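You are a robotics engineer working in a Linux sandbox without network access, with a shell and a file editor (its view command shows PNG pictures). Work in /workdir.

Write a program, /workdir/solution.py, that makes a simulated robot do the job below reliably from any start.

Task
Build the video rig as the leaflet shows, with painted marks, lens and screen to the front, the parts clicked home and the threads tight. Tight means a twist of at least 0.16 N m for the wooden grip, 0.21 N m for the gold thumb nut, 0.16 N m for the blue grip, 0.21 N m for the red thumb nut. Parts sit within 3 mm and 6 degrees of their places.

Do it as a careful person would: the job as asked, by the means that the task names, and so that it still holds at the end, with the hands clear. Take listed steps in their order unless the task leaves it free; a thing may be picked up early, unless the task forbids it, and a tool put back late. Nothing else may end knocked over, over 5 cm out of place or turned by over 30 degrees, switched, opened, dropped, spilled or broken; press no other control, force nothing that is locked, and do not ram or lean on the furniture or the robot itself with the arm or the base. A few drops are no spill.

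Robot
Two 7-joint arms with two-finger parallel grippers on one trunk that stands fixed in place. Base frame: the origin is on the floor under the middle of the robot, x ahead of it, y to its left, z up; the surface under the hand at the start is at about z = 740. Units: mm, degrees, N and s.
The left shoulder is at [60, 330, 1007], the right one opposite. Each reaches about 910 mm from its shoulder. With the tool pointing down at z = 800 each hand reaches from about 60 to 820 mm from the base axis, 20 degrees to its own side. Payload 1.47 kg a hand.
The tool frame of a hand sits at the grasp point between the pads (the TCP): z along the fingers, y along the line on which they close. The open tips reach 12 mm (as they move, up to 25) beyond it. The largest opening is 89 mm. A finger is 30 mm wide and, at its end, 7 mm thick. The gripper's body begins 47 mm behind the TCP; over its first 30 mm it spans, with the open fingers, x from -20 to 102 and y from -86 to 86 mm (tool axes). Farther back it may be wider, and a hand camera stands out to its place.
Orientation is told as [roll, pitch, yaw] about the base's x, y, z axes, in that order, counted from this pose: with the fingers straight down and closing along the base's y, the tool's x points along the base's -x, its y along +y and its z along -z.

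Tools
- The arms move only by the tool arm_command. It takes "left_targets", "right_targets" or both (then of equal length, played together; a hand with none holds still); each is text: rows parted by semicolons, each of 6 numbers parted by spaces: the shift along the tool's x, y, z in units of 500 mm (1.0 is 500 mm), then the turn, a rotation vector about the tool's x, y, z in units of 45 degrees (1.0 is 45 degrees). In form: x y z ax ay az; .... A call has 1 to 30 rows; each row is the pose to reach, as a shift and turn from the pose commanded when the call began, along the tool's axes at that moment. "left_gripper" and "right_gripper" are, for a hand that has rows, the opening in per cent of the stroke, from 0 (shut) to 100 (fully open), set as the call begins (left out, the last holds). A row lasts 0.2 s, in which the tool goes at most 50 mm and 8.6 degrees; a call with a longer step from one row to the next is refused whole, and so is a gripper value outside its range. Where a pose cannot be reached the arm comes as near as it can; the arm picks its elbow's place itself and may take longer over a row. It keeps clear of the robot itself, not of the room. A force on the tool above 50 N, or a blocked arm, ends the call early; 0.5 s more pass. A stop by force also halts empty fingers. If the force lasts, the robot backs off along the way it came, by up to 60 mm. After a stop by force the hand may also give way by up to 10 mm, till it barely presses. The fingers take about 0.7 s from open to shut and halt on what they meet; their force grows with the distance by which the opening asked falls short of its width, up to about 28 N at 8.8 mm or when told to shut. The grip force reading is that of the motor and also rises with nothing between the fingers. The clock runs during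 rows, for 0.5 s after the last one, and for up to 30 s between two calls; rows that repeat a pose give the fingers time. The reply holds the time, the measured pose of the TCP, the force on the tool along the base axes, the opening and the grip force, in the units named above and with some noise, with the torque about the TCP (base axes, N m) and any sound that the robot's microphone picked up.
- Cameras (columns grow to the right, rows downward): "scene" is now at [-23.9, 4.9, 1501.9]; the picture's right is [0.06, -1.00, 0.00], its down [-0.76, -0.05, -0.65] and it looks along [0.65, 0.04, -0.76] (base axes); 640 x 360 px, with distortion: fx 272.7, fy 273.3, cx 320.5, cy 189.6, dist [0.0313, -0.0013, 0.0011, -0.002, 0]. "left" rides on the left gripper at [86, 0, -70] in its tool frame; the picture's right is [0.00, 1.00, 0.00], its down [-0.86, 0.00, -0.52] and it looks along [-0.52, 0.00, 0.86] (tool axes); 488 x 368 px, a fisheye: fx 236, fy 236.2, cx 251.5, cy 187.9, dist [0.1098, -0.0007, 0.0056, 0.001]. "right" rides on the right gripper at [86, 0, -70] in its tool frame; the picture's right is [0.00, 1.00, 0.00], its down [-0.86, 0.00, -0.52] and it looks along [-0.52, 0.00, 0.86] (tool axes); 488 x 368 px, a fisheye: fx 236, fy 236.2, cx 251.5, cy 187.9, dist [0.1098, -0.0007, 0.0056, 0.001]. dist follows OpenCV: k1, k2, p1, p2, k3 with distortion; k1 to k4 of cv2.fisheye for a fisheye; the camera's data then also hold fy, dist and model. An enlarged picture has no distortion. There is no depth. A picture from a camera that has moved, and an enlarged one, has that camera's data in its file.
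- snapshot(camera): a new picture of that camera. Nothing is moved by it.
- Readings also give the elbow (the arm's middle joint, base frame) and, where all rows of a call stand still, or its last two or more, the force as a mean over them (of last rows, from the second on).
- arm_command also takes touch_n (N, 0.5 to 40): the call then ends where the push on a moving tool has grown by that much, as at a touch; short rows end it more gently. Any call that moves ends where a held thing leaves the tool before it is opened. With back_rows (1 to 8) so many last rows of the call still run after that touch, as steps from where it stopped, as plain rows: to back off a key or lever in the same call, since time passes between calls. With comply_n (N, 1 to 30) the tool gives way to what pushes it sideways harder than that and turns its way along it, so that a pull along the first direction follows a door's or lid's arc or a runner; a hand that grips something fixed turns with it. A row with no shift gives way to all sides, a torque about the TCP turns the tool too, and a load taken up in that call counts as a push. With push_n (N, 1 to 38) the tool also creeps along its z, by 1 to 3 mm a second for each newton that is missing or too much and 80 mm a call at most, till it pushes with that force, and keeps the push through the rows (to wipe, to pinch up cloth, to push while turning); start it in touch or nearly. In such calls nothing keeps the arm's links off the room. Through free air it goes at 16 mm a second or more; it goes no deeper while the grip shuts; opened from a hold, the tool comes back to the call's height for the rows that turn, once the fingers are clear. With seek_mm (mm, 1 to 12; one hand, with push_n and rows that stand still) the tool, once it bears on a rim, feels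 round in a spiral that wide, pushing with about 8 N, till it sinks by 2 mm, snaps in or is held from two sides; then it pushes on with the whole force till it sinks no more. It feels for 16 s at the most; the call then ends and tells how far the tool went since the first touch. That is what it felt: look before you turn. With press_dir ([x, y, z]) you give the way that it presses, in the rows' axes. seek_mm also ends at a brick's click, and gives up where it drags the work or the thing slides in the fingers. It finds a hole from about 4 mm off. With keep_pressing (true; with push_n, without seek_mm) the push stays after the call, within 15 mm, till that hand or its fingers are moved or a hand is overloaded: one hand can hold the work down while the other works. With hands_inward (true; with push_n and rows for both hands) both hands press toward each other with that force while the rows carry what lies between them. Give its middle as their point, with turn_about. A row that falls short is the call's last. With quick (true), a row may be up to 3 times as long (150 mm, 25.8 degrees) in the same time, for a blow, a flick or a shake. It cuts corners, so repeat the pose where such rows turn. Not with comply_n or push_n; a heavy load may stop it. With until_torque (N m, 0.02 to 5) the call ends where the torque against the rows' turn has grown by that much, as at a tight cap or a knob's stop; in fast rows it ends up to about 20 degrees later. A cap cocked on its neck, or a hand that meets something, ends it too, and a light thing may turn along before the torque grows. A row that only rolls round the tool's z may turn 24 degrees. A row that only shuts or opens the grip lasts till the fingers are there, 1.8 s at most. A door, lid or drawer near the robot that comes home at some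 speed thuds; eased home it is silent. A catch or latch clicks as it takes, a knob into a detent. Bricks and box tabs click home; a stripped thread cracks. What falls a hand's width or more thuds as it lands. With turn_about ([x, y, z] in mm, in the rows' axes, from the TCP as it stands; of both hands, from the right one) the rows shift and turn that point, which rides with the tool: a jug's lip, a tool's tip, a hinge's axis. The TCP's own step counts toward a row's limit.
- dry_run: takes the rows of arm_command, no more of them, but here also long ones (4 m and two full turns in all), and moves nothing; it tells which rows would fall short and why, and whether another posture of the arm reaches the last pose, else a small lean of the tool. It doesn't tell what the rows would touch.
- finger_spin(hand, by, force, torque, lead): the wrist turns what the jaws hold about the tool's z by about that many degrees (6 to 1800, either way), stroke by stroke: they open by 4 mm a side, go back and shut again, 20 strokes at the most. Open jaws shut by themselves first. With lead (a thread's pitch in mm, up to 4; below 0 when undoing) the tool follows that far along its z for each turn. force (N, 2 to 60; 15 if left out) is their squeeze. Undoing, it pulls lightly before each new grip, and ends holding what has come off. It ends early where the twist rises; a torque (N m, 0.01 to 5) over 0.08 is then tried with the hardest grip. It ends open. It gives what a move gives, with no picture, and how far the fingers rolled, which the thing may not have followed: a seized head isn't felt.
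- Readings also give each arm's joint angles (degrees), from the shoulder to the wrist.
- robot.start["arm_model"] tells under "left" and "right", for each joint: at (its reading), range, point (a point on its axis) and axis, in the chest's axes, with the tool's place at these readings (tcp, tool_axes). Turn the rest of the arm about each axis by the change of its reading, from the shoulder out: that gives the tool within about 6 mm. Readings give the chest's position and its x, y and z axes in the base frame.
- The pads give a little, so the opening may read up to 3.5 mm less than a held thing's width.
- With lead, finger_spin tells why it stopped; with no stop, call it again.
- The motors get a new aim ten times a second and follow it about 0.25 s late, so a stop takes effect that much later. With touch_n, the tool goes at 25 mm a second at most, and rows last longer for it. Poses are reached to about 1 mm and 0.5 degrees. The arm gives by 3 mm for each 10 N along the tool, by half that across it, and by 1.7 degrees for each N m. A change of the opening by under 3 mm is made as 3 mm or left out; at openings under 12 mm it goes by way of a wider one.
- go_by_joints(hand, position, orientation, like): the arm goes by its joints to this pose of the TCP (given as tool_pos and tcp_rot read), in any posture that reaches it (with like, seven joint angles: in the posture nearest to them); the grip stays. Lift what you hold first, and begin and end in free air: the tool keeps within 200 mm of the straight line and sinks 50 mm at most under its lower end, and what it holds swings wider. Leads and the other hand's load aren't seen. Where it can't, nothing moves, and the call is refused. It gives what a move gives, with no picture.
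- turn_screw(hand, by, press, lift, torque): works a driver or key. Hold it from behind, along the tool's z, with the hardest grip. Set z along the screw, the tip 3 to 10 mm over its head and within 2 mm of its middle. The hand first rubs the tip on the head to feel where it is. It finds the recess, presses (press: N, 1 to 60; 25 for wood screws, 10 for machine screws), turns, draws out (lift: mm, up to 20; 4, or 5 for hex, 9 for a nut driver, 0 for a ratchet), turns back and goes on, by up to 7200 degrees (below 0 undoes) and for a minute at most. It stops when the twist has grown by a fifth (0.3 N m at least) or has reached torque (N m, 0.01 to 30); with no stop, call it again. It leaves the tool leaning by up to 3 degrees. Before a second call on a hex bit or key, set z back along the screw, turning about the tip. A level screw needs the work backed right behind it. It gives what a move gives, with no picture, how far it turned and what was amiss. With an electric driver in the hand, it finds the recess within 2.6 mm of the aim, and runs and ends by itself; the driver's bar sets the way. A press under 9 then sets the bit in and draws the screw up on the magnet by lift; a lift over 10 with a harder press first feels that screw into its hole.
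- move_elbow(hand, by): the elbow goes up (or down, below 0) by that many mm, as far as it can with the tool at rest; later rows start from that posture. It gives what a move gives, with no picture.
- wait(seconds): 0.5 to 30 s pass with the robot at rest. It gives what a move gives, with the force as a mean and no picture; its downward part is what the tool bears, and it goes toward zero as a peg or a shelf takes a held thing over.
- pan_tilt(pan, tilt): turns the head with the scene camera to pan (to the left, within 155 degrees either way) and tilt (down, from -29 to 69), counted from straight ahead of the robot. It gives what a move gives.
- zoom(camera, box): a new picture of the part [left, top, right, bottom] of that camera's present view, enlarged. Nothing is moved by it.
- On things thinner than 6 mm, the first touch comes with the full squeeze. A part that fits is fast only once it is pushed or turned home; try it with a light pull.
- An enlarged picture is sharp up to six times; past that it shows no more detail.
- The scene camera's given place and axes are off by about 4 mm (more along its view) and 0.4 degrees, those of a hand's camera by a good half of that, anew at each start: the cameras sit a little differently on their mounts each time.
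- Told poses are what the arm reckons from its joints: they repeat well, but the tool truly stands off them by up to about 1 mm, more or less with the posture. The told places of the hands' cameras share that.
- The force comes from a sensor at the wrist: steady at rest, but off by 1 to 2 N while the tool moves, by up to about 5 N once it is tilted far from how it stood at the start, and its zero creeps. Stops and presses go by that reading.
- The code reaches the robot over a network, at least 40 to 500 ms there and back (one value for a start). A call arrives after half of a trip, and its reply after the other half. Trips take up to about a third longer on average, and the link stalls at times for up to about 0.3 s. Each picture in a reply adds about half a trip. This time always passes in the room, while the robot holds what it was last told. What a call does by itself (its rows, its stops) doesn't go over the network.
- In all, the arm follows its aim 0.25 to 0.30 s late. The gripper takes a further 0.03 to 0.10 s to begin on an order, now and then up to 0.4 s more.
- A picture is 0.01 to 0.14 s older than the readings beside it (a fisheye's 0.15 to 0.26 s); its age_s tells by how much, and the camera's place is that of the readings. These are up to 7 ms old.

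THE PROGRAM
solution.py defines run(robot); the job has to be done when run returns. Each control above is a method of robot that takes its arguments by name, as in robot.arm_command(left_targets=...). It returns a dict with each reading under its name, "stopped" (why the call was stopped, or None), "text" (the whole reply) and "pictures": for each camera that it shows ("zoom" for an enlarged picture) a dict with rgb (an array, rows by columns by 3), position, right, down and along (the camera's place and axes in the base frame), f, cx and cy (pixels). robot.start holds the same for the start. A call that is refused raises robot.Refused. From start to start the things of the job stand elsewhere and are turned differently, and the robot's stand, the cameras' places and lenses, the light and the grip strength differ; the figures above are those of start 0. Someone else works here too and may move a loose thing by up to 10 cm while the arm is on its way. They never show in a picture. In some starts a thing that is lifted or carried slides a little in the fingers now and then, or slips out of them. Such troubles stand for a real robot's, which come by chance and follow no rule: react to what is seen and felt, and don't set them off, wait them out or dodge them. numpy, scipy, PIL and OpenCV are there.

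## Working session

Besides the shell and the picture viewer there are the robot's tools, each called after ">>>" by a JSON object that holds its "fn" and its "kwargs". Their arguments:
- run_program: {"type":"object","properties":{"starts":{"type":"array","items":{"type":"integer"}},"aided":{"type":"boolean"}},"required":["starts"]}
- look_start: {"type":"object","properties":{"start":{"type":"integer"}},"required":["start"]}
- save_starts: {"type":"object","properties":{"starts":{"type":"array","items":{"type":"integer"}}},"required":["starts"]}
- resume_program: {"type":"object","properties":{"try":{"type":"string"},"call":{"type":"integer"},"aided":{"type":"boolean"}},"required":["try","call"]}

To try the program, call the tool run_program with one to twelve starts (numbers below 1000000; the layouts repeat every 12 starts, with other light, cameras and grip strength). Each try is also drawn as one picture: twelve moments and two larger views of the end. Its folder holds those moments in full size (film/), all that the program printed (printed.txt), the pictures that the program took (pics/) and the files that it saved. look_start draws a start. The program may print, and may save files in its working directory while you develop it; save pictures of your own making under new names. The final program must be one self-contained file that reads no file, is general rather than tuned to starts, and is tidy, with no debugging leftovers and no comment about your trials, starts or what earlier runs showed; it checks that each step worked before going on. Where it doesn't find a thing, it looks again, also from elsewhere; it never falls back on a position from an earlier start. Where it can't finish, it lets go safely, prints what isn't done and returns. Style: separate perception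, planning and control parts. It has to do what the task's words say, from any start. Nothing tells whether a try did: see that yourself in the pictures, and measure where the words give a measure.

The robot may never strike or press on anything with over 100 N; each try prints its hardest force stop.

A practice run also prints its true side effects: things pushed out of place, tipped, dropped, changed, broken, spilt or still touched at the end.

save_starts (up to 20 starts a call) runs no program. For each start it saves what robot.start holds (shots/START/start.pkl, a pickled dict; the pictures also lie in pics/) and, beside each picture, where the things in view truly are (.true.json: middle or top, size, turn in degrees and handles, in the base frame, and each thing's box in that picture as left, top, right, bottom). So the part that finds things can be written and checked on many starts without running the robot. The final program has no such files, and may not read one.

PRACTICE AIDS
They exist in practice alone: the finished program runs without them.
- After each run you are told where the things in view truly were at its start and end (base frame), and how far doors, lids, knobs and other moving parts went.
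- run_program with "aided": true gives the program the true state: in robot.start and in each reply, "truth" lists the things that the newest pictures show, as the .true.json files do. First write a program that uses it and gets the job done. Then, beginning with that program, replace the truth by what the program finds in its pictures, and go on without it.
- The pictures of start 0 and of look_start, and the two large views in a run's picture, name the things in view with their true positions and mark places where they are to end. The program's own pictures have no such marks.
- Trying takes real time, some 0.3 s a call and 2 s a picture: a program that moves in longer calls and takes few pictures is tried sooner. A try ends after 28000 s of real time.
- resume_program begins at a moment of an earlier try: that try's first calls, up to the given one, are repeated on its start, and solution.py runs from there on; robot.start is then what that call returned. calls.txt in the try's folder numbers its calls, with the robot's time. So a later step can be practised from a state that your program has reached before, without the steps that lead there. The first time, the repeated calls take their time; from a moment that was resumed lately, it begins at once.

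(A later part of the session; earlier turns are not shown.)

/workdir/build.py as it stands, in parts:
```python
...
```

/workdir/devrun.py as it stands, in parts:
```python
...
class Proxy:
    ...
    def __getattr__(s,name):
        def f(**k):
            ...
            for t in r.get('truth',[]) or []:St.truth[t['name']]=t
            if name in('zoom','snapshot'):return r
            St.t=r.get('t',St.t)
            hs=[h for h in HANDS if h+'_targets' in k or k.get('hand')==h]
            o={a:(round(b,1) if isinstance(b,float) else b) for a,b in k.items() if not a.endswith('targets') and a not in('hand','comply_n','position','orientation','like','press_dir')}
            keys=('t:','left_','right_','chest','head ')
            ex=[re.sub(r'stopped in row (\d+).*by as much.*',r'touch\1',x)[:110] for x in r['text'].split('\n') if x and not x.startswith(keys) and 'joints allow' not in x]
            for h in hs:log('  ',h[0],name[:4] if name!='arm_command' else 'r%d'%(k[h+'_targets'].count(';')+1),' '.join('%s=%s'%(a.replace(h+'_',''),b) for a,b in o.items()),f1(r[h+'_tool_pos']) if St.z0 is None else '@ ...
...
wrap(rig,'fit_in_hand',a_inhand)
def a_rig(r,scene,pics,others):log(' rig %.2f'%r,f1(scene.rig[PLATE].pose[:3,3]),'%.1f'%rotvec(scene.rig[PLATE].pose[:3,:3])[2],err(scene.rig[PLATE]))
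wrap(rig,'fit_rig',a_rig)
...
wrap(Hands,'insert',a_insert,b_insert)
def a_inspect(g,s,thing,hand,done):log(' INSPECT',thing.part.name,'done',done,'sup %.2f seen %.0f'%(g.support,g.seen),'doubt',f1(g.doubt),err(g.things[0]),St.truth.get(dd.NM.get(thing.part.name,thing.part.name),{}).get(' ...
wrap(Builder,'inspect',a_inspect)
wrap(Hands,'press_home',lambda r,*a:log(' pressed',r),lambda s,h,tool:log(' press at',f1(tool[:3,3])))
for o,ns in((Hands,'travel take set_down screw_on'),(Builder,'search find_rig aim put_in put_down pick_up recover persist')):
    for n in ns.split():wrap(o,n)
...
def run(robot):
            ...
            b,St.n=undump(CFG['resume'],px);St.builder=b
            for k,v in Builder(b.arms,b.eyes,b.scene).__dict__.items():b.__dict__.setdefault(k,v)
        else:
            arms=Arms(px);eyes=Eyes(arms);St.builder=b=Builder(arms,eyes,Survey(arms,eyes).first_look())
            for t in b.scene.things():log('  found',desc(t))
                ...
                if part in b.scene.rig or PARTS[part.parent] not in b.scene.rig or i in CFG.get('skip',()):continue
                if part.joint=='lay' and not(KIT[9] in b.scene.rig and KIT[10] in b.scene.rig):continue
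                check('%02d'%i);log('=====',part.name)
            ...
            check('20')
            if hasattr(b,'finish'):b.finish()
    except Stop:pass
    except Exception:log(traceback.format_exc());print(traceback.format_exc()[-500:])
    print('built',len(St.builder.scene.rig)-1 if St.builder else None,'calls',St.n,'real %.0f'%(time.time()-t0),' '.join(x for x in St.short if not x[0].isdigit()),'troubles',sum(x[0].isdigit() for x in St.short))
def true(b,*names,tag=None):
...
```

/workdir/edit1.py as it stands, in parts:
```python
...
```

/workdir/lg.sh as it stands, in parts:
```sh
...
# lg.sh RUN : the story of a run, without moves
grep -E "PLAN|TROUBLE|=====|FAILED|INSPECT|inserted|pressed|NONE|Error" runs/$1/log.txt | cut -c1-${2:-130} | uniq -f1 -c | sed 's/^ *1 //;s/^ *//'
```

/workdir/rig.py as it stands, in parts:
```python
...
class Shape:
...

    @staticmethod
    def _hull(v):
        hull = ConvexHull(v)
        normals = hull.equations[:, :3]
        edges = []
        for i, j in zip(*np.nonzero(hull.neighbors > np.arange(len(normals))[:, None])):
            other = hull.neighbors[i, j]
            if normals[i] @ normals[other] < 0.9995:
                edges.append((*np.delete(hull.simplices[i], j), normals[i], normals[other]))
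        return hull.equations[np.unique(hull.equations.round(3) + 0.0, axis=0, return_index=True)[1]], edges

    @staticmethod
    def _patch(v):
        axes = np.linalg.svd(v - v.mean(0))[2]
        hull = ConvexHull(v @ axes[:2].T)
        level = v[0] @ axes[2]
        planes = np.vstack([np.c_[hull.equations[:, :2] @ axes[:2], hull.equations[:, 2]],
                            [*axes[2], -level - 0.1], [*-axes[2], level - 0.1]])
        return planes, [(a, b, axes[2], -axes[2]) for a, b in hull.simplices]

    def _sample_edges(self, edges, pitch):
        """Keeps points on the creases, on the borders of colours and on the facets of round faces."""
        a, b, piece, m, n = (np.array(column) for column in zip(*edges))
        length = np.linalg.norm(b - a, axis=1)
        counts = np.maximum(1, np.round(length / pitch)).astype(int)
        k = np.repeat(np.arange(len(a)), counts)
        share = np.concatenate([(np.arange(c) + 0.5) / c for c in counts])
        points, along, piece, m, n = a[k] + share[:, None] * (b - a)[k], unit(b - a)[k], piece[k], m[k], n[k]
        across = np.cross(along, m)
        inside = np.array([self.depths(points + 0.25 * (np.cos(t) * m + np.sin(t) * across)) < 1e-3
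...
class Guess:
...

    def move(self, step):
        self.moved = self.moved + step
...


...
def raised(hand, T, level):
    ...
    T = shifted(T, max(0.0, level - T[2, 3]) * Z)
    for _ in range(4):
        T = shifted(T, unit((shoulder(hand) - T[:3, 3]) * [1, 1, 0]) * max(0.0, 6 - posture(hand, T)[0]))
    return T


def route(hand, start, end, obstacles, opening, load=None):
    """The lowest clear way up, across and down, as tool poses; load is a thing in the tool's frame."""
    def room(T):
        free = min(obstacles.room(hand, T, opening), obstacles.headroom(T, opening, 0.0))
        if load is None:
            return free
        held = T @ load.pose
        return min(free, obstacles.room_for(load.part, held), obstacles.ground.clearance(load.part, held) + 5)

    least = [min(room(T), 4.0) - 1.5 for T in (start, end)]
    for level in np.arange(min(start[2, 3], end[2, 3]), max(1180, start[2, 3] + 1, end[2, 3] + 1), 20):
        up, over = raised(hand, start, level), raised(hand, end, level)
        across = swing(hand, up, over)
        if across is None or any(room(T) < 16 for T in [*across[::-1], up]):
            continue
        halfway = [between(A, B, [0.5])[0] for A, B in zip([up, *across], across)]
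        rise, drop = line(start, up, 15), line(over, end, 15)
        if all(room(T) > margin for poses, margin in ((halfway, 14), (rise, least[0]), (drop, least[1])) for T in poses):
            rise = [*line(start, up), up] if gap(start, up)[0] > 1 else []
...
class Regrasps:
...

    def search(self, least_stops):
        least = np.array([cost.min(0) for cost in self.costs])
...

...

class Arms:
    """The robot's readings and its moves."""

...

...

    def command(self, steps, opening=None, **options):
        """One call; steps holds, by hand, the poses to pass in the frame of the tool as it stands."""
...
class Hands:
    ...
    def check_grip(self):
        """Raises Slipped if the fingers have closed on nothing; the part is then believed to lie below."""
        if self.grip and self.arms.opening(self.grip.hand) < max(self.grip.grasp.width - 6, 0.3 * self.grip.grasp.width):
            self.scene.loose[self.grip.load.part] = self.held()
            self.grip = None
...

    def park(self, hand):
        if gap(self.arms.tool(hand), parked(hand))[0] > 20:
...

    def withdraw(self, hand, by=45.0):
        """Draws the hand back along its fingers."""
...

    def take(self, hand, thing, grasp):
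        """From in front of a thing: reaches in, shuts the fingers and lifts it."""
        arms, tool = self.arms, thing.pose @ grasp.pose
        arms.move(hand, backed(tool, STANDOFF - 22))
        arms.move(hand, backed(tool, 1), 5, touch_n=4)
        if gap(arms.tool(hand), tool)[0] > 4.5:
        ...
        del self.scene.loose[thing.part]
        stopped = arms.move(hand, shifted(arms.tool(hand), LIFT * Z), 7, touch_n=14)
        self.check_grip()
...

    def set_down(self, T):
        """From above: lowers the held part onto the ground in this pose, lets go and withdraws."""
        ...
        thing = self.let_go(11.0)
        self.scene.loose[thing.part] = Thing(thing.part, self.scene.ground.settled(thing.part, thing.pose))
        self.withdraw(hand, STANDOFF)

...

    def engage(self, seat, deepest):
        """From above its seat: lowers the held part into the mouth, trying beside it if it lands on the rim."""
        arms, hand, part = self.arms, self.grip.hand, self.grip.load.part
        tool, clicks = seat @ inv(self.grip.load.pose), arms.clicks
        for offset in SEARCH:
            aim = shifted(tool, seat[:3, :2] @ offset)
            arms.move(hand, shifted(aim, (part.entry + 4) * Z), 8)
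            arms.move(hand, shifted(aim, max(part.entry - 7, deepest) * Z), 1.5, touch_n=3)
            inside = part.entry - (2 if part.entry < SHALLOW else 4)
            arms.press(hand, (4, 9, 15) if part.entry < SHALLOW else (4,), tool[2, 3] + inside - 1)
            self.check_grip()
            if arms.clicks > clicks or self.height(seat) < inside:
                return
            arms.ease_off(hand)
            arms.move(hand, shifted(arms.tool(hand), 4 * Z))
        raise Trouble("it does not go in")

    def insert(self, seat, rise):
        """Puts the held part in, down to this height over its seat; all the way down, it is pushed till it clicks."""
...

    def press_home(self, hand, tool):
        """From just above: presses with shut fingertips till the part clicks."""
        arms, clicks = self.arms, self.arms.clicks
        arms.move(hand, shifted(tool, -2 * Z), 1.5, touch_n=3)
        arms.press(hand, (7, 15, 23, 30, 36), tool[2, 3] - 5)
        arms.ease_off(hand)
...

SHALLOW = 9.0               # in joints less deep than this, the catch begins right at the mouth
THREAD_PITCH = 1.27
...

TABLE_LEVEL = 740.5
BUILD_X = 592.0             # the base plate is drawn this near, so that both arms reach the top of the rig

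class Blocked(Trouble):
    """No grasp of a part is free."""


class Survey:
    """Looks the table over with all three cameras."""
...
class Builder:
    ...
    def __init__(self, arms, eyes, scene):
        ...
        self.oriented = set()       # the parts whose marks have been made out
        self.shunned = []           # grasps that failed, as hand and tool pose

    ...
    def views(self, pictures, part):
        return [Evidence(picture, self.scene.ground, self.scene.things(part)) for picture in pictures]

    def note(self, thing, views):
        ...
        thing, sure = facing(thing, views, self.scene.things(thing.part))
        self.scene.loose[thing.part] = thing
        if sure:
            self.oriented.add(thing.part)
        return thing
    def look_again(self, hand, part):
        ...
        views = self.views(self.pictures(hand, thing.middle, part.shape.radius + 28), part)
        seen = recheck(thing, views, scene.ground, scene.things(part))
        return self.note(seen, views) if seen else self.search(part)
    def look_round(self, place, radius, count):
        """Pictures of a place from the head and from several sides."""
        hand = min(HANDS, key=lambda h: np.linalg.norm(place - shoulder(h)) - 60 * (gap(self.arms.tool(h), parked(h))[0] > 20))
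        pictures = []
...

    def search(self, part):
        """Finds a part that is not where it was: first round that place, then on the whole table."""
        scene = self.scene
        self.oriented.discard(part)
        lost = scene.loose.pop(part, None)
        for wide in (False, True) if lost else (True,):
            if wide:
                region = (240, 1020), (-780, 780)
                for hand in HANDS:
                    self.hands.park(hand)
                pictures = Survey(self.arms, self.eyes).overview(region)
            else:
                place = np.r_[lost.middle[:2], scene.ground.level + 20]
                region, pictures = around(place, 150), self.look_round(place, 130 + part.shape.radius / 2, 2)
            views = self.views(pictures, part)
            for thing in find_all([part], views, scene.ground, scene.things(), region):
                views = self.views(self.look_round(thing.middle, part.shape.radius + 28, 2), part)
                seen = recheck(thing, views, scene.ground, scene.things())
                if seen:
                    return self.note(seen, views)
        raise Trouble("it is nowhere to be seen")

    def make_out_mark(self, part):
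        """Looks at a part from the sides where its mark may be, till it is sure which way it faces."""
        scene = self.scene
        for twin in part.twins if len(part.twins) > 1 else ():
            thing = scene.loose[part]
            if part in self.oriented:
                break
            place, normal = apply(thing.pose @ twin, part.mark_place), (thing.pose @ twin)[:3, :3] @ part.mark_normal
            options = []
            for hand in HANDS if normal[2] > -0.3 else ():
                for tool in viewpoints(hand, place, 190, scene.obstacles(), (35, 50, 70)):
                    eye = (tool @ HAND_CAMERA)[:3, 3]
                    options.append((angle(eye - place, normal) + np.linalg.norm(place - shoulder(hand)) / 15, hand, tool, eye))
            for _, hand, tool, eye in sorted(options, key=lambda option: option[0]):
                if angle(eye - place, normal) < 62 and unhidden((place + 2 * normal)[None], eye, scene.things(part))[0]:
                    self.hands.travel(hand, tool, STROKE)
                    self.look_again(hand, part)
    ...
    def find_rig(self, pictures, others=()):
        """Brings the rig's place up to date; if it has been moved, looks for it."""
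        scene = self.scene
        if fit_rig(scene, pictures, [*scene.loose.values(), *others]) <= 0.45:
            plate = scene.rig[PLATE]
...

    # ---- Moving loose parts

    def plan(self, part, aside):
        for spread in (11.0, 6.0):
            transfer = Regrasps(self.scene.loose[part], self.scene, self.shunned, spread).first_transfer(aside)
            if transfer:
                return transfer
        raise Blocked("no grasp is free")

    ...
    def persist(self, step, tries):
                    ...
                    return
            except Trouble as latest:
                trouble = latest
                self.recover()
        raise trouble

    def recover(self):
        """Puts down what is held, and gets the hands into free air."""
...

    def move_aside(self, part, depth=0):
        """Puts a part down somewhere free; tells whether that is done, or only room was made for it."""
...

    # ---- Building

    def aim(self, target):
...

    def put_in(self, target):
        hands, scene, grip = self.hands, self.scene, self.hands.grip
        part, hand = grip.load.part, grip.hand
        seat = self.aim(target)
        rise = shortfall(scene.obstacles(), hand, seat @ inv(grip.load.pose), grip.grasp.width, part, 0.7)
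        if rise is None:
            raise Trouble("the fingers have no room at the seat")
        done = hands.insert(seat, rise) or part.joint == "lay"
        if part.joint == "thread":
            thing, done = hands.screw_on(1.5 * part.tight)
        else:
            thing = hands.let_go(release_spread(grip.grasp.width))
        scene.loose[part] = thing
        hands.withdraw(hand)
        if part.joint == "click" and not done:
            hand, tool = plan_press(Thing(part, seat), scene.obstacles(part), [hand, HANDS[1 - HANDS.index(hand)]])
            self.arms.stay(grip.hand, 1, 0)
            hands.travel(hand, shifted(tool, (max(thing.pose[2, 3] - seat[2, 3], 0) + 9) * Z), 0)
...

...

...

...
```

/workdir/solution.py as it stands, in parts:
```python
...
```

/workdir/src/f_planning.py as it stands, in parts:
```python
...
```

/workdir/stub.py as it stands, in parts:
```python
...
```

```bash
cd /workdir && cat > e2.py <<'E'
from edit1 import *
P,C,F,T,PL,G,J=['src/%s.py'%n for n in('b_parts','c_robot','e_finding','e_tracking','f_planning','g_control','h_job')]
sub(PL,'rot(-20 * Y) @ rot(180 * Z) @ DOWN','rot(-8 * Y) @ rot(180 * Z) @ DOWN')
sub(PL,'2.5 + 30 * np.sin(np.radians(20))','7')
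# control
cut(G,'    def command(self','    def move(self','''    @staticmethod
    def rows(steps):
        """The text of the rows; steps holds, by hand, the poses to pass in the frame of the tool as it stands."""
        tables = {hand: np.c_[poses[:, :3, 3] / 500, rotvec(poses[:, :3, :3]) / 45] for hand, poses in steps.items()}
        return {f"{hand}_targets": ";".join(" ".join(f"{value:.6f}" for value in row) for row in table)
                for hand, table in tables.items()}

    def command(self, steps, opening=None, **options):
        if opening is not None:
            options.update({f"{hand}_gripper": float(np.clip(100 * opening / STROKE, 0, 100)) for hand in steps})
        return self.call("arm_command", **self.rows(steps), **options)

    def follow(self, hand, poses, opening=None, rehearse=False, **options):
        """Passes through the poses; returns why it stopped early, if it did."""
        start = self.tool(hand)
        while len(poses):
            steps = inv(start) @ poses[:30]
            steps = steps[np.maximum.accumulate(gap(steps, np.eye(4))[1]) < 168]
            if rehearse:
                misses = re.findall(r"short by ([\\d.]+) mm and ([\\d.]+)", self.robot.dry_run(**self.rows({hand: steps}))["text"])
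                if np.greater(np.array(misses, float).reshape(-1, 2), (6, 2.5)).any():
                    raise OutOfReach("the arm cannot go that way")
            stopped = self.command({hand: steps}, opening, **options)
            if stopped:
                return stopped
            start, poses, opening = poses[len(steps) - 1], poses[len(steps):], None
        return None

''')
sub(G,'''class Arms:''','''class OutOfReach(Trouble):
    """The arm cannot follow a path in its present posture."""


class Arms:''')
sub(G,'''the part is then believed to lie below."""''','''the part is then lost."""''')
sub(G,'self.scene.loose[self.grip.load.part] = self.held()','self.scene.lost[self.grip.load.part] = self.held()')
cut(G,'    def park(self','    def withdraw','''    def is_parked(self, hand):
        return gap(self.arms.tool(hand), parked(hand))[0] < 20

    def park(self, hand):
        if not self.is_parked(hand):
            try:
                self.go(hand, parked(hand))
            except OutOfReach:
                self.unwind(hand)

    def unwind(self, hand):
        """Parks the hand by way of its joints, high above everything, which gives the arm its plain posture back."""
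        if not self.is_parked(hand):
            self.arms.move(hand, raised(hand, self.arms.tool(hand), 1120), 40)
        self.arms.go_by_joints(hand, parked(hand))
        self.check_grip()

    def go(self, hand, T, opening=None):
        """Goes to a pose over the things that are in the way."""
        arms = self.arms
        load = self.grip.load if self.grip and self.grip.hand == hand else None
        path = route(hand, arms.tool(hand), T, self.scene.obstacles(), max(arms.opening(hand), opening or 0), load)
        stopped = arms.follow(hand, np.array([*path, T]), opening, rehearse=True)
        self.check_grip()
        if stopped:
            raise Trouble(f"the hand was stopped: {stopped}")
        if np.greater(gap(arms.tool(hand), T), (12, 5)).any():
            raise OutOfReach("the hand did not get there")

    def travel(self, hand, T, opening=None):
        """The same once the other hand is out of the way, and if need be in another posture."""
        self.park(OTHER[hand])
        try:
            self.go(hand, T, opening)
        except OutOfReach:
            self.unwind(hand)
            self.go(hand, T, opening)

''')
cut(G,'''        stopped = arms.move(hand, shifted(arms.tool(hand), LIFT * Z)''','    def set_down','''        if not self.lift(LIFT):
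            self.let_go()
            raise Trouble("it is caught on something")

    def lift(self, by):
        """Raises the held part; tells whether it came along freely."""
        arms, hand = self.arms, self.grip.hand
        arms.ease_off(hand)
        stopped = arms.move(hand, raised(hand, shifted(arms.tool(hand), by * Z), 0), 7, touch_n=5 + 2 * self.grip.load.part.bulk[1])
        self.check_grip()
        return not stopped

    def let_go(self, spread=None):
        """Opens the fingers and takes down where the part was left."""
        thing, (hand, width) = self.held(), (self.grip.hand, self.grip.grasp.width)
        self.arms.stay(hand, 1, width + (spread or release_spread(width)))
        self.scene.loose[thing.part], self.grip = thing, None
        return thing

''')
sub(G,'''        self.scene.loose[thing.part] = Thing(thing.part, self.scene.ground.settled(thing.part, thing.pose))
''','''        thing.pose = self.scene.ground.settled(thing.part, thing.pose)
''')
cut(G,'    def engage','    def insert','''    def engage(self, seat, deepest):
        """From above its seat: lowers the held part into the mouth, trying beside it if it lands on the rim."""
        arms, hand, part = self.arms, self.grip.hand, self.grip.load.part
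        tool, clicks = seat @ inv(self.grip.load.pose), arms.clicks
        inside = part.entry - (2 if part.entry - part.travel < SHALLOW else 4)
        for offset in SEARCH:
            aim = shifted(tool, seat[:3, :2] @ offset)
            arms.move(hand, shifted(aim, (part.entry + 4) * Z), 8)
            arms.move(hand, shifted(aim, max(part.entry - 7, deepest) * Z), 1.5, touch_n=3)
            arms.press(hand, (4, 9, 15) if part.entry < SHALLOW else (4,), tool[2, 3] + inside - 1)
            self.check_grip()
            if arms.clicks > clicks or self.height(seat) < inside or not self.lift(4):
                return
        raise Trouble("it does not go in")

''')
sub(G,'''    def press_home(self, hand, tool):
        """From just above: presses with shut fingertips till the part clicks."""''','''    def press_home(self, hand, tool, forces):
        """From above: presses with shut fingertips, harder and harder; tells whether the part clicked."""''')
sub(G,'arms.press(hand, (7, 15, 23, 30, 36), tool[2, 3] - 5)','arms.press(hand, forces, tool[2, 3] - 5)')
cut(G,'''        for _ in range(4):
            stopped = arms.call("finger_spin"''','SHALLOW = ','''        for _ in range(4):
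            if arms.call("finger_spin", hand=hand, by=900, force=20, torque=torque, lead=THREAD_PITCH):
                break
        tight = "torque asked for" in arms.readings["text"]
        self.let_go(8.0)
        return tight

    def push_plate(self, goal):
        """From in front of its edge: slides the base plate to this pose with both hands."""
        arms, plate = self.arms, self.scene.rig[PLATE].pose
        for hand in HANDS:
            arms.move(hand, shifted(plate @ pushing_pose(hand), 4 * plate[:3, 0]), 2, touch_n=2)
        stations = line(plate, goal, 6, 1) @ inv(plate)
        for chunk in np.array_split(stations, len(stations) // 31 + 1):
            tools = {hand: arms.tool(hand) for hand in HANDS}
            motions = chunk @ plate @ inv(self.scene.rig[PLATE].pose)
            arms.command({hand: inv(tool) @ motions @ tool for hand, tool in tools.items()}, touch_n=35)
            middle = np.mean([arms.tool(hand)[:3, 3] - tool[:3, 3] for hand, tool in tools.items()], 0)
            self.scene.move_rig(shifted(pose(self.scene.rig[PLATE].pose[:3, 3], (chunk[-1] @ plate)[:3, :3]), middle))
        arms.command({hand: inv(arms.tool(hand)) @ shifted(arms.tool(hand), -12 * goal[:3, 0])[None] for hand in HANDS})


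''')
# job
sub(J,'TABLE_LEVEL = 740.5','TABLE_LEVEL = 740.0')
sub(J,'''        self.shunned = []           # grasps''','''        self.fast = set()           # the parts that have clicked home or been screwed tight
        self.shunned = []           # grasps''')
sub(J,'''        return [Evidence(picture, self.scene.ground, self.scene.things(part)) for picture in pictures]''',
'''        """The evidence of these pictures about a part."""
        views = [Evidence(picture, self.scene.ground, self.scene.things(part, PLATE)) for picture in pictures]
        for view in views:
            view.count_as_ground(self.scene.rig[PLATE])
        return views''')
sub(J,'''        self.scene.loose[thing.part] = thing
        if sure''','''        self.scene.loose[thing.part] = thing
        self.scene.lost.pop(thing.part, None)
        if sure''')
sub(J,'seen = recheck(thing, views, scene.ground, scene.things(part))','seen = recheck(thing, views, scene.floor(thing.skin[:, 2].min() + 6), scene.things(part))')
sub(J,'60 * (gap(self.arms.tool(h), parked(h))[0] > 20))','60 * (not self.hands.is_parked(h)))')
cut(J,'    def search(self','    def make_out_mark','''    def search(self, part):
        """Finds a part that is not where it was: first at its seat, then round its last place, then on the whole table."""
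        scene = self.scene
        if part in scene.loose:
            scene.lost[part] = scene.loose.pop(part)
        lost, found = scene.lost.get(part), None
        if lost and PARTS[part.parent] in scene.rig and misfit(lost, scene.seat(part))[0] < 12:
            views = self.views(self.look_round(lost.middle, part.shape.radius + 40, 2), part)
            guess = fit_at_seat(lost, scene.seat(part), views, scene.things())
            if guess:
                return self.note(guess.things[0], views)
        self.oriented.discard(part)
        if lost:
            place = np.r_[lost.middle[:2], scene.ground.level + 20]
            found = self.find_among(self.look_round(place, 130 + part.shape.radius / 2, 3), part, around(place, 150))
        if not found:
            region = (240, 1020), (-780, 780)
            for hand in HANDS:
                self.hands.park(hand)
            found = self.find_among(Survey(self.arms, self.eyes).overview(region), part, region)
        if not found:
            raise Trouble("it is nowhere to be seen")
        return found

    def find_among(self, pictures, part, region):
        """Looks for a part in these pictures, on the ground and on the rig, and makes sure of it from nearby."""
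        scene = self.scene
        views = self.views(pictures, part)
        sightings = [find(part, views, scene.floor(level), scene.things(), region) for level in (0, np.inf)]
        for sighting in sorted(filter(None, sightings), key=lambda s: -s.merit):
            thing = sighting.thing
            views = self.views(self.look_round(thing.middle, part.shape.radius + 28, 2), part)
            seen = recheck(thing, views, scene.floor(thing.skin[:, 2].min() + 6), scene.things())
            if seen:
                return self.note(seen, views)
        return None

''')
cut(J,'''        if fit_rig(scene, pictures''','''    # ---- Moving loose''','''        if not fit_rig(scene, pictures, [*scene.loose.values(), *others]):
            raise RigMoved("the rig is not where it was")

    def search_rig(self):
        """Looks for the rig with the head and from several sides."""
        scene, plate = self.scene, self.scene.rig[PLATE]
        for hand in HANDS:
            self.hands.park(hand)
        pictures = self.eyes.tiles("scene", around(plate.middle, 260), (plate.middle[2], plate.middle[2] + 200), 2, 1)
        views = [Evidence(picture, scene.ground, scene.fixtures) for picture in pictures]
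        sighting = find_upright(whole_rig(scene), views, scene.ground, [], around(plate.middle, 120))
        if sighting and sighting.quality > 0.5:
            scene.move_rig(sighting.thing.pose)
        fit_rig(scene, self.look_round(plate.middle + 40 * Z, 170, 2), scene.loose.values())

''')
sub(J,'''"""Brings the rig's place up to date; if it has been moved, looks for it."""''','''"""Brings the rig's place up to date."""''')
sub(J,'''class Survey:''','''class RigMoved(Trouble):
    """The pictures do not show the rig where it was."""


class Survey:''')
sub(J,'''            except Trouble as latest:
                trouble = latest
                self.recover()
''','''            except Trouble as latest:
                trouble = latest
                self.recover(trouble)
''')
cut(J,'    def recover(self','    def move_aside','''    def recover(self, trouble):
        """Gets the hands free and empty, and finds what has gone astray."""
        hands, scene = self.hands, self.scene
        for _ in range(3):
            with suppress(Trouble):
                if hands.grip:
                    self.get_rid()
                for hand in HANDS:
                    if scene.obstacles().room(hand, self.arms.tool(hand), self.arms.opening(hand)) < 12:
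                        hands.withdraw(hand)
                break
        with suppress(Trouble):
            if isinstance(trouble, RigMoved):
                self.search_rig()
            for part in list(scene.lost) if isinstance(trouble, Slipped) else ():
                self.search(part)

    def get_rid(self):
        """Puts down what is held; if it is caught in the rig, it is left there."""
        hands, part = self.hands, self.hands.grip.load.part
        parent = self.scene.rig.get(PARTS[part.parent])
        beside, height, _ = misfit(hands.held(), self.scene.seat(part)) if parent else (np.inf, 0, 0)
        if hands.lift(max(part.entry + 20 - height, 10) if beside < 15 else 15):
            self.put_down()
        else:
            hands.let_go()

''')
cut(J,'    def put_in(self','def run(','''    def put_in(self, target):
        """Puts the held part into its seat and lets go; tells whether it is built in."""
        hands, scene, grip = self.hands, self.scene, self.hands.grip
        part, hand = grip.load.part, grip.hand
        seat = self.aim(target)
        rise = letting_go(scene.obstacles(), hand, seat @ inv(grip.load.pose), grip.grasp.width, part, -0.3)[1]
        if rise is None:
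            raise Trouble("the fingers have no room at the seat")
        fast = hands.insert(seat, rise)
        if part.joint == "thread":
            fast = hands.screw_on(TORQUE_MARGIN * part.tight)
        else:
            hands.let_go()
        if fast:
            self.fast.add(part)
        hands.withdraw(hand)
        return self.secure(part, hand)

    def look_at_seat(self, hand, part):
        """Sees how a part sits that was left at its seat; returns that seat."""
        scene, thing = self.scene, self.scene.loose[part]
        place, radius = apply(scene.seat(part), (part.entry + part.shape.high[2]) / 2 * Z), part.shape.radius + 30
        pictures = self.pictures(hand, place, radius) if hand else self.look_round(place, radius, 2)
        self.find_rig(pictures)
        guess = fit_at_seat(thing, scene.seat(part), self.views(pictures, part), scene.things(part))
        if guess is None and hand:
            return self.look_at_seat(None, part)
        if guess is None:
            self.fast.discard(part)
            scene.lost[part] = scene.loose.pop(part)
            raise Trouble("it is not in its seat")
        parent = PARTS[part.parent]
        seat = fit_pair(guess, scene.rig[parent], pictures, scene.things(part, parent))
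        scene.loose[part] = guess.things[0]
        return seat

    def secure(self, part, hand=None):
        """Checks a part that is in its seat, and drives it home if need be; tells whether it is built in."""
        scene = self.scene
        for attempt in range(3):
            seat = self.look_at_seat(hand, part)
            thing = scene.loose[part]
            if np.less(misfit(thing, seat), (3, 3, 5.5) if part in self.fast else (2.5, 2.2, 4.5)).all():
                if part in self.fast or part.joint == "slide":
                    scene.rig[part] = Thing(part, scene.seat(part))
                    del scene.loose[part]
                    return True
            self.fast.discard(part)
            if attempt == 2 or not in_mouth(thing, seat):
                break
            hand = self.tighten(part) if part.joint == "thread" else self.press(part, seat, hand)
        self.pull_out.add(part)
        return False

    def press(self, part, seat, hand):
        """Presses a part home with shut fingertips; returns the hand that did it."""
        scene, thing = self.scene, self.scene.loose[part]
        hand, tool = plan_press(Thing(part, seat), scene.obstacles(part), [hand, OTHER[hand]] if hand else list(HANDS))
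        self.hands.travel(hand, shifted(tool, (max(misfit(thing, seat)[1], 0) + 9) * Z), 0)
        if self.hands.press_home(hand, tool, (7, 15, 23, 30, 36) if part.joint == "click" else (7,)):
            self.fast.add(part)
        return hand

    def tighten(self, part):
        """Takes a part that stands on its thread and screws it tight; returns the hand that did it."""
        transfer = Regrasps(self.scene.loose[part], self.scene).search(0)
        if transfer is None:
            raise Trouble("no grasp is free")
        hand, grasp = transfer.hand, transfer.grasp
        self.hands.travel(hand, backed(transfer.source @ grasp.pose, STANDOFF), grasp.width + transfer.spread)
        self.hands.grasp(hand, Thing(part, transfer.source), grasp)
        if self.hands.screw_on(TORQUE_MARGIN * part.tight):
            self.fast.add(part)
        self.hands.withdraw(hand)
        return hand

    def advance(self, part):
        """Takes a part one transfer further; tells whether it is built in."""
        scene = self.scene
        if part not in scene.loose:
            self.search(part)
        if in_mouth(scene.loose[part], scene.seat(part)) and part not in self.pull_out:
            return self.secure(part)
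        self.pull_out.discard(part)
        self.make_out_mark(part)
        try:
            transfer = self.pick_up(part)
        except Blocked:
            return self.make_room(part)
        try:
            return self.put_in(transfer.target) if transfer.final else self.put_down(transfer.target)
        except Trouble as trouble:
            if not isinstance(trouble, Slipped):
                self.shunned.append((transfer.hand, transfer.target @ transfer.grasp.pose))
            raise

    def build_in(self, part):
        if part is BAR:
            self.clear_away(True, part)
        self.shunned.clear()
        self.persist(partial(self.advance, part), 9)


''')
sub(J,'''        self.shunned = []           # grasps''','''        self.pull_out = set()       # the parts that sit badly and have to be put in anew
        self.shunned = []           # grasps''')
sub(J,'''    # ---- Building
''','''    def push_plate_back(self):
        """Slides the rig back to where the base plate lay; tells whether it is there."""
        hands, plate = self.hands, self.scene.rig[PLATE]
        if np.less(gap(plate.pose, self.home), (2.5, 1.2)).all():
            return True
        for hand in HANDS:
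            hands.park(hand)
        for hand in HANDS:
            hands.go(hand, shifted(plate.pose @ pushing_pose(hand), -16 * plate.pose[:3, 0]), 0)
        for goal in (self.home @ pose(-6 * X), self.home):
            self.find_rig([self.eyes.close_up(camera, plate.middle, 150) for camera in ("scene",) + HANDS])
            hands.push_plate(goal)
        for hand in HANDS:
            hands.withdraw(hand, STANDOFF)
        self.find_rig([self.eyes.close_up(camera, plate.middle, 150) for camera in ("scene",) + HANDS])
        return np.less(gap(plate.pose, self.home), (25, 10)).all()

    # ---- Building
''')
sub(J,'''

class Blocked''','''TORQUE_MARGIN = 1.5         # threads are tightened this much beyond what they need


class Blocked''')
sub(G,'''    def take(self, hand, thing, grasp):
        """From in front of a thing: reaches in, shuts the fingers and lifts it."""''','''    def grasp(self, hand, thing, grasp):
        """From in front of a thing: reaches in and shuts the fingers on it."""''')
sub(G,'''        if not self.lift(LIFT):
''','''
    def take(self, hand, thing, grasp):
        self.grasp(hand, thing, grasp)
        if not self.lift(LIFT):
''')
sub(J,'''            transfer = Regrasps(self.scene.loose[part], self.scene, self.shunned, spread).first_transfer(aside)
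            if transfer:
                return transfer
''','''            planner = Regrasps(self.scene.loose[part], self.scene, self.shunned, spread)
            transfer = planner.first_transfer(aside)
            if transfer:
                return transfer
            if np.isinf(planner.costs[1]).all():
                raise Trouble("the fingers have no room at its seat")
''')
D='devrun.py'
sub(D,"            if name in('zoom','snapshot'):return r\n","""            if name in('zoom','snapshot'):return r
            if name=='dry_run':
                if 'short' in r['text']:log('  DRY',r['text'][:200],[f1(St.last[h+'_joint angles']) for h in HANDS if h+'_targets' in k])
                return r
            St.last=r
""")
sub(D,"log(' rig %.2f'%r,","log(' rig',r,")
cut(D,"def a_inspect","wrap(Hands,'press_home'","""def a_seat(g,thing,seat,views,others):
    log(' atseat',thing.part.name,'sup %.2f col %.2f'%(g.support,colours_shown(g.things[0],views,others)) if g else 'NONE',err(g.things[0]) if g else '',St.truth.get(dd.NM.get(thing.part.name,thing.part.name),{}).get('foot_top_z'));keep('seat',thing,seat,[v.picture for v in views],others)
    if not g:overlay('seat',[v.picture for v in views],[thing])
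wrap(rig,'fit_at_seat',a_seat)
wrap(Builder,'look_at_seat',lambda r,s,hand,part:log(' INSPECT',part.name,'fast',part in s.fast,f1(misfit(s.scene.loose[part],r))))
""")
sub(D,"lambda s,h,tool:log(' press at'","lambda s,h,tool,f:log(' press at'")
sub(D,"(Hands,'travel take set_down screw_on')","(Hands,'go take set_down screw_on engage')")
sub(D,"search find_rig aim put_in put_down pick_up recover persist","search find_rig aim put_in put_down pick_up recover persist get_rid secure")
sub(D,"if part.joint=='lay' and","if part is BAR and")
sub(D,"            if hasattr(b,'finish'):b.finish()\n","            b.persist(b.push_plate_back,3);[b.hands.park(h) for h in HANDS];log('HOME',f1(gap(b.scene.rig[PLATE].pose,b.home)))\n")
sub(D,"b.__dict__.setdefault(k,v)\n","b.__dict__.setdefault(k,v)\n            b.scene.__dict__.setdefault('lost',{})\n")
sub(D,"' '.join(x for x in St.short if not x[0].isdigit())","'; '.join(x for x in St.short if not x[0].isdigit())")
E
python3 e2.py && python3 build.py && python3 -m pyflakes rig.py 2>/dev/null; sed -i 's/INSPECT|/INSPECT|DRY|REFUSED|HOME|/' lg.sh; cat > t1.py <<'E'
from dbg import *
for r,k in(('019_start12',1),('019_start13',1),('019_start13',8),('019_start14',12)):
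    b,n=undump('runs/%s/ck_%02d.pkl'%(r,k));sc=b.scene;sc.lost={};part=KIT[k]
    b.plan(part,False)
    t=time.time();f=sc.floor(0);print(f.height(sc.rig[PLATE].middle),sc.floor(np.inf).height(sc.seat(KIT[0])[:3,3]),time.time()-t)
for h in HANDS:
    later=sc.ahead();T=later.rig[PLATE].pose@pushing_pose(h);o=later.obstacles()
    print(h,f1(T[:3,3]),o.room(h,shifted(T,-16*X),0),o.headroom(T,0,0),posture(h,T),posture(h,shifted(T,103*X)),len(route(h,parked(h),shifted(T,-16*X),o,0)))
E
python3 t1.py; cat /tmp/w/log.txt
```

```text
2752 lines
760.4790318183864 768.4790318183864 0.0031974315643310547
761.5284402961903 769.5284402961903 0.003582000732421875
761.5284402961903 860.9284402961903 0.004098653793334961
760.2098906835639 859.6098906835642 0.005860328674316406
left (489.7 130.0 777.4) 10.527321 7.00000033533945 (np.float64(281.10813381263534), np.float64(26.936339329784328), array([ 388.26,  164.43, 1012.61])) (np.float64(187.1474637600047), np.float64(21.976540338252374), array([ 488.56,  158.44, 1012.23])) 19
right (489.7 -70.0 777.4) 10.527321 7.00000033533945 (np.float64(251.04962847974946), np.float64(-33.447927933228065), array([ 392.56, -111.89, 1013.21])) (np.float64(162.08589879801087), np.float64(-27.68270174774472), array([ 491.71, -105.31, 1012.67])) 19
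0 PLAN release plate left x 41.6 lean 0/0 final cost 2.7 centre (0.0 0.0 10.0)
0 PLAN release plate left x 41.6 lean 1/0 final cost 2.4 centre (0.0 0.0 10.0)
0 PLAN lens hood left y 63.6 lean 36/30 final cost 7.5 centre (0.3 0.0 66.5)
0 PLAN gold thumb nut right x 29.4 lean 0/0 to (395.0 -105.0 740.3) cost 6.2 centre (0.0 -0.0 9.6)
```

```bash
cd /workdir && cp stub.py solution.py && echo "keep=1" > dev.cfg
```

```text
(no output)
```

>>> {"fn": "run_program", "kwargs": {"starts": [12,13,14,17], "aided": true}}

```text
start 12: the program ran to its end; ended at 4434 s after 2036 calls; force stops 0; side effects: none; picture: runs/021_start12/film.png
truly, at the start (base frame, mm): rig base plate middle [695.0, 30.0, 760.0], turned -90.0 degrees; yellow filter middle [780.0, 380.0, 794.0], turned -90.0 degrees; purple filter middle [780.0, 270.0, 794.0], turned -90.0 degrees; lens hood middle [486.0, 397.0, 786.0], turned 67.0 degrees; top bar middle [525.0, 30.0, 759.0], turned -90.0 degrees; white diffuser middle [780.0, -345.0, 779.0], turned -90.0 degrees; release plate middle [600.0, 200.0, 758.0], turned -90.0 degrees; white camera middle [670.0, 255.0, 791.0], turned -90.0 degrees; orange battery middle [601.0, 404.0, 755.0], turned 99.0 degrees; memory card middle [540.0, 280.0, 764.0], turned -90.0 degrees; bubble level middle [404.0, 264.0, 751.0], turned 101.0 degrees; filter holder middle [717.0, 389.0, 774.0], turned -86.0 degrees; wooden grip middle [780.0, -140.0, 821.0], turned -90.0 degrees; gold thumb nut middle [634.0, -222.0, 755.0], turned 169.0 degrees; blue grip middle [705.0, -140.0, 821.0], turned -90.0 degrees; red thumb nut middle [421.0, -131.0, 747.0], turned -100.0 degrees
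truly, at the end (base frame, mm): rig base plate middle [691.0, 31.0, 760.0], turned -90.0 degrees; yellow filter middle [641.0, 31.0, 815.0], turned -90.0 degrees; purple filter middle [659.0, 31.0, 815.0], turned -90.0 degrees; lens hood middle [605.0, 31.0, 812.0], turned -90.0 degrees; top bar middle [735.0, 32.0, 898.0], turned -90.0 degrees; white diffuser middle [718.0, 32.0, 949.0], turned -90.0 degrees; release plate middle [736.0, 31.0, 771.0], turned -90.0 degrees; white camera middle [716.0, 31.0, 818.0], turned -89.0 degrees; orange battery middle [440.0, 285.0, 762.0], turned 180.0 degrees; memory card middle [382.0, -5.0, 741.0], turned -90.0 degrees; bubble level middle [736.0, 31.0, 867.0], turned 91.0 degrees; filter holder middle [642.0, 31.0, 800.0], turned -90.0 degrees; wooden grip middle [736.0, 128.0, 834.0], turned 49.0 degrees; gold thumb nut middle [736.0, 128.0, 904.0], turned -59.0 degrees; blue grip middle [736.0, -66.0, 834.0], turned 18.0 degrees; red thumb nut middle [736.0, -66.0, 904.0], turned -46.0 degrees
built 17 calls 2036 real 3210 FAILED orange battery; FAILED memory card; FAILED monitor troubles 29

start 13: the program ran to its end; ended at 1635 s after 843 calls; force stops 0; side effects: none; picture: runs/021_start13/film.png
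truly, at the start (base frame, mm): rig base plate middle [695.0, 30.0, 760.0], turned -90.0 degrees; yellow filter middle [780.0, 380.0, 794.0], turned -90.0 degrees; purple filter middle [780.0, 270.0, 794.0], turned -90.0 degrees; lens hood middle [469.0, 364.0, 774.0], turned 67.0 degrees; top bar middle [501.0, 25.0, 759.0], turned 81.0 degrees; white diffuser middle [780.0, -345.0, 779.0], turned -90.0 degrees; release plate middle [600.0, 200.0, 758.0], turned -90.0 degrees; white camera middle [696.0, 268.0, 791.0], turned -90.0 degrees; orange battery middle [508.0, 329.0, 755.0], turned -174.0 degrees; memory card middle [540.0, 280.0, 764.0], turned -90.0 degrees; bubble level middle [597.0, 297.0, 759.0], turned -39.0 degrees; filter holder middle [646.0, 395.0, 774.0], turned -77.0 degrees; wooden grip middle [734.0, -169.0, 763.0], turned 93.0 degrees; gold thumb nut middle [633.0, -221.0, 755.0], turned 176.0 degrees; blue grip middle [708.0, -111.0, 763.0], turned 95.0 degrees; red thumb nut middle [489.0, -258.0, 752.0], turned -10.0 degrees
truly, at the end (base frame, mm): rig base plate middle [692.0, 31.0, 760.0], turned -90.0 degrees; yellow filter middle [642.0, 32.0, 815.0], turned -89.0 degrees; purple filter middle [660.0, 31.0, 815.0], turned -90.0 degrees; lens hood middle [606.0, 31.0, 812.0], turned -89.0 degrees; top bar middle [380.0, 239.0, 751.0], turned 90.0 degrees; white diffuser middle [782.0, -345.0, 779.0], turned -90.0 degrees; release plate middle [737.0, 31.0, 771.0], turned -90.0 degrees; white camera middle [717.0, 32.0, 818.0], turned -91.0 degrees; orange battery middle [741.0, 68.0, 833.0], turned 90.0 degrees; memory card middle [563.0, -135.0, 749.0], turned -90.0 degrees; bubble level middle [737.0, 31.0, 867.0], turned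 -91.0 degrees; filter holder middle [643.0, 31.0, 800.0], turned -89.0 degrees; wooden grip middle [737.0, 128.0, 834.0], turned -142.0 degrees; gold thumb nut middle [635.0, -221.0, 755.0], turned 176.0 degrees; blue grip middle [737.0, -66.0, 834.0], turned 90.0 degrees; red thumb nut middle [487.0, -258.0, 751.0], turned -12.0 degrees
built 9 calls 843 real 1467 FAILED orange battery; FAILED memory card; FAILED top bar troubles 20

start 14: the program ran to its end; ended at 3689 s after 2097 calls; force stops 0; side effects: none; picture: runs/021_start14/film.png
truly, at the start (base frame, mm): rig base plate middle [695.0, 30.0, 760.0], turned -90.0 degrees; yellow filter middle [780.0, 380.0, 794.0], turned -90.0 degrees; purple filter middle [780.0, 270.0, 794.0], turned -90.0 degrees; lens hood middle [532.0, 395.0, 791.0], turned -90.0 degrees; top bar middle [410.0, 44.0, 751.0], turned 86.0 degrees; white diffuser middle [780.0, -345.0, 779.0], turned -90.0 degrees; release plate middle [733.0, 358.0, 758.0], turned 66.0 degrees; white camera middle [632.0, 259.0, 791.0], turned 167.0 degrees; orange battery middle [387.0, 413.0, 747.0], turned 102.0 degrees; memory card middle [540.0, 280.0, 764.0], turned -90.0 degrees; bubble level middle [618.0, 406.0, 759.0], turned -96.0 degrees; filter holder middle [698.0, 458.0, 773.0], turned 4.0 degrees; wooden grip middle [746.0, -133.0, 821.0], turned 52.0 degrees; gold thumb nut middle [640.0, -262.0, 755.0], turned 29.0 degrees; blue grip middle [694.0, -120.0, 763.0], turned 111.0 degrees; red thumb nut middle [603.0, -150.0, 755.0], turned -70.0 degrees
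truly, at the end (base frame, mm): rig base plate middle [692.0, 31.0, 760.0], turned -90.0 degrees; yellow filter middle [641.0, 31.0, 815.0], turned -90.0 degrees; purple filter middle [659.0, 31.0, 815.0], turned -90.0 degrees; lens hood middle [606.0, 31.0, 812.0], turned -90.0 degrees; top bar middle [736.0, 30.0, 898.0], turned -90.0 degrees; white diffuser middle [785.0, -345.0, 779.0], turned -90.0 degrees; release plate middle [737.0, 31.0, 771.0], turned 90.0 degrees; white camera middle [442.0, 316.0, 783.0], turned 30.0 degrees; orange battery middle [387.0, 413.0, 747.0], turned 102.0 degrees; memory card middle [545.0, 280.0, 764.0], turned -90.0 degrees; bubble level middle [623.0, 406.0, 759.0], turned -96.0 degrees; filter holder middle [643.0, 31.0, 800.0], turned -90.0 degrees; wooden grip middle [737.0, 128.0, 834.0], turned -97.0 degrees; gold thumb nut middle [737.0, 128.0, 904.0], turned 180.0 degrees; blue grip middle [737.0, -66.0, 834.0], turned -21.0 degrees; red thumb nut middle [737.0, -66.0, 904.0], turned -13.0 degrees
built 13 calls 2097 real 3160 FAILED camera; FAILED monitor; FAILED diffuser; FAILED microphone troubles 25

start 17: the program ran to its end; ended at 1724 s after 861 calls; force stops 7, the hardest at 72 N; side effects: rig camera is still touched; rig battery is still touched; picture: runs/021_start17/film.png
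truly, at the start (base frame, mm): rig base plate middle [695.0, 30.0, 760.0], turned -90.0 degrees; yellow filter middle [780.0, 380.0, 794.0], turned -90.0 degrees; purple filter middle [780.0, 270.0, 794.0], turned -90.0 degrees; lens hood middle [505.0, 399.0, 785.0], turned 90.0 degrees; top bar middle [525.0, 30.0, 759.0], turned -90.0 degrees; white diffuser middle [780.0, -345.0, 779.0], turned -90.0 degrees; release plate middle [600.0, 200.0, 758.0], turned -90.0 degrees; white camera middle [670.0, 255.0, 791.0], turned -90.0 degrees; orange battery middle [581.0, 318.0, 755.0], turned -120.0 degrees; memory card middle [540.0, 280.0, 764.0], turned -90.0 degrees; bubble level middle [450.0, 386.0, 751.0], turned -38.0 degrees; filter holder middle [694.0, 374.0, 774.0], turned 48.0 degrees; wooden grip middle [780.0, -140.0, 821.0], turned -90.0 degrees; gold thumb nut middle [644.0, -231.0, 755.0], turned -167.0 degrees; blue grip middle [705.0, -140.0, 821.0], turned -90.0 degrees; red thumb nut middle [507.0, -230.0, 755.0], turned -83.0 degrees
truly, at the end (base frame, mm): rig base plate middle [594.0, 30.0, 760.0], turned -91.0 degrees; yellow filter middle [543.0, 31.0, 815.0], turned -91.0 degrees; purple filter middle [561.0, 31.0, 815.0], turned -91.0 degrees; lens hood middle [508.0, 32.0, 812.0], turned -91.0 degrees; top bar middle [410.0, 0.0, 751.0], turned -90.0 degrees; white diffuser middle [780.0, -345.0, 779.0], turned -90.0 degrees; release plate middle [345.0, 617.0, 750.0], turned 61.0 degrees; white camera middle [363.0, 607.0, 797.0], turned 60.0 degrees; orange battery middle [324.0, 587.0, 812.0], turned -120.0 degrees; memory card middle [683.0, 271.0, 749.0], turned -90.0 degrees; bubble level middle [346.0, 617.0, 846.0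], turned 61.0 degrees; filter holder middle [545.0, 31.0, 800.0], turned -91.0 degrees; wooden grip middle [640.0, 127.0, 834.0], turned 65.0 degrees; gold thumb nut middle [644.0, -231.0, 755.0], turned -167.0 degrees; blue grip middle [637.0, -67.0, 834.0], turned 24.0 degrees; red thumb nut middle [507.0, -230.0, 755.0], turned -83.0 degrees
^^^^^^^^^^^^^^^^^^^^^^^^^^^^^^^^^^^^^^^^^^^^^^^^^^^^^^
  File "/workdir/rig.py", line 1991, in go_by_joints
    self.call("go_by_joints", hand=hand, position=T[:3, 3].tolist(), orientation=turn.tolist(), like=np.array(like).tolist())
    ~~~~~~~~~^^^^^^^^^^^^^^^^^^^^^^^^^^^^^^^^^^^^^^^^^^^^^^^^^^^^^^^^^^^^^^^^^^^^^^^^^^^^^^^^^^^^^^^^^^^^^^^^^^^^^^^^^^^^^^^^
  File "/workdir/rig.py", line 1907, in call
    raise Trouble(str(refusal)) from refusal
rig.Trouble: it found no way there; nothing moved

built 9 calls 861 real 1502 FAILED orange battery; FAILED memory card; FAILED top bar troubles 24
```

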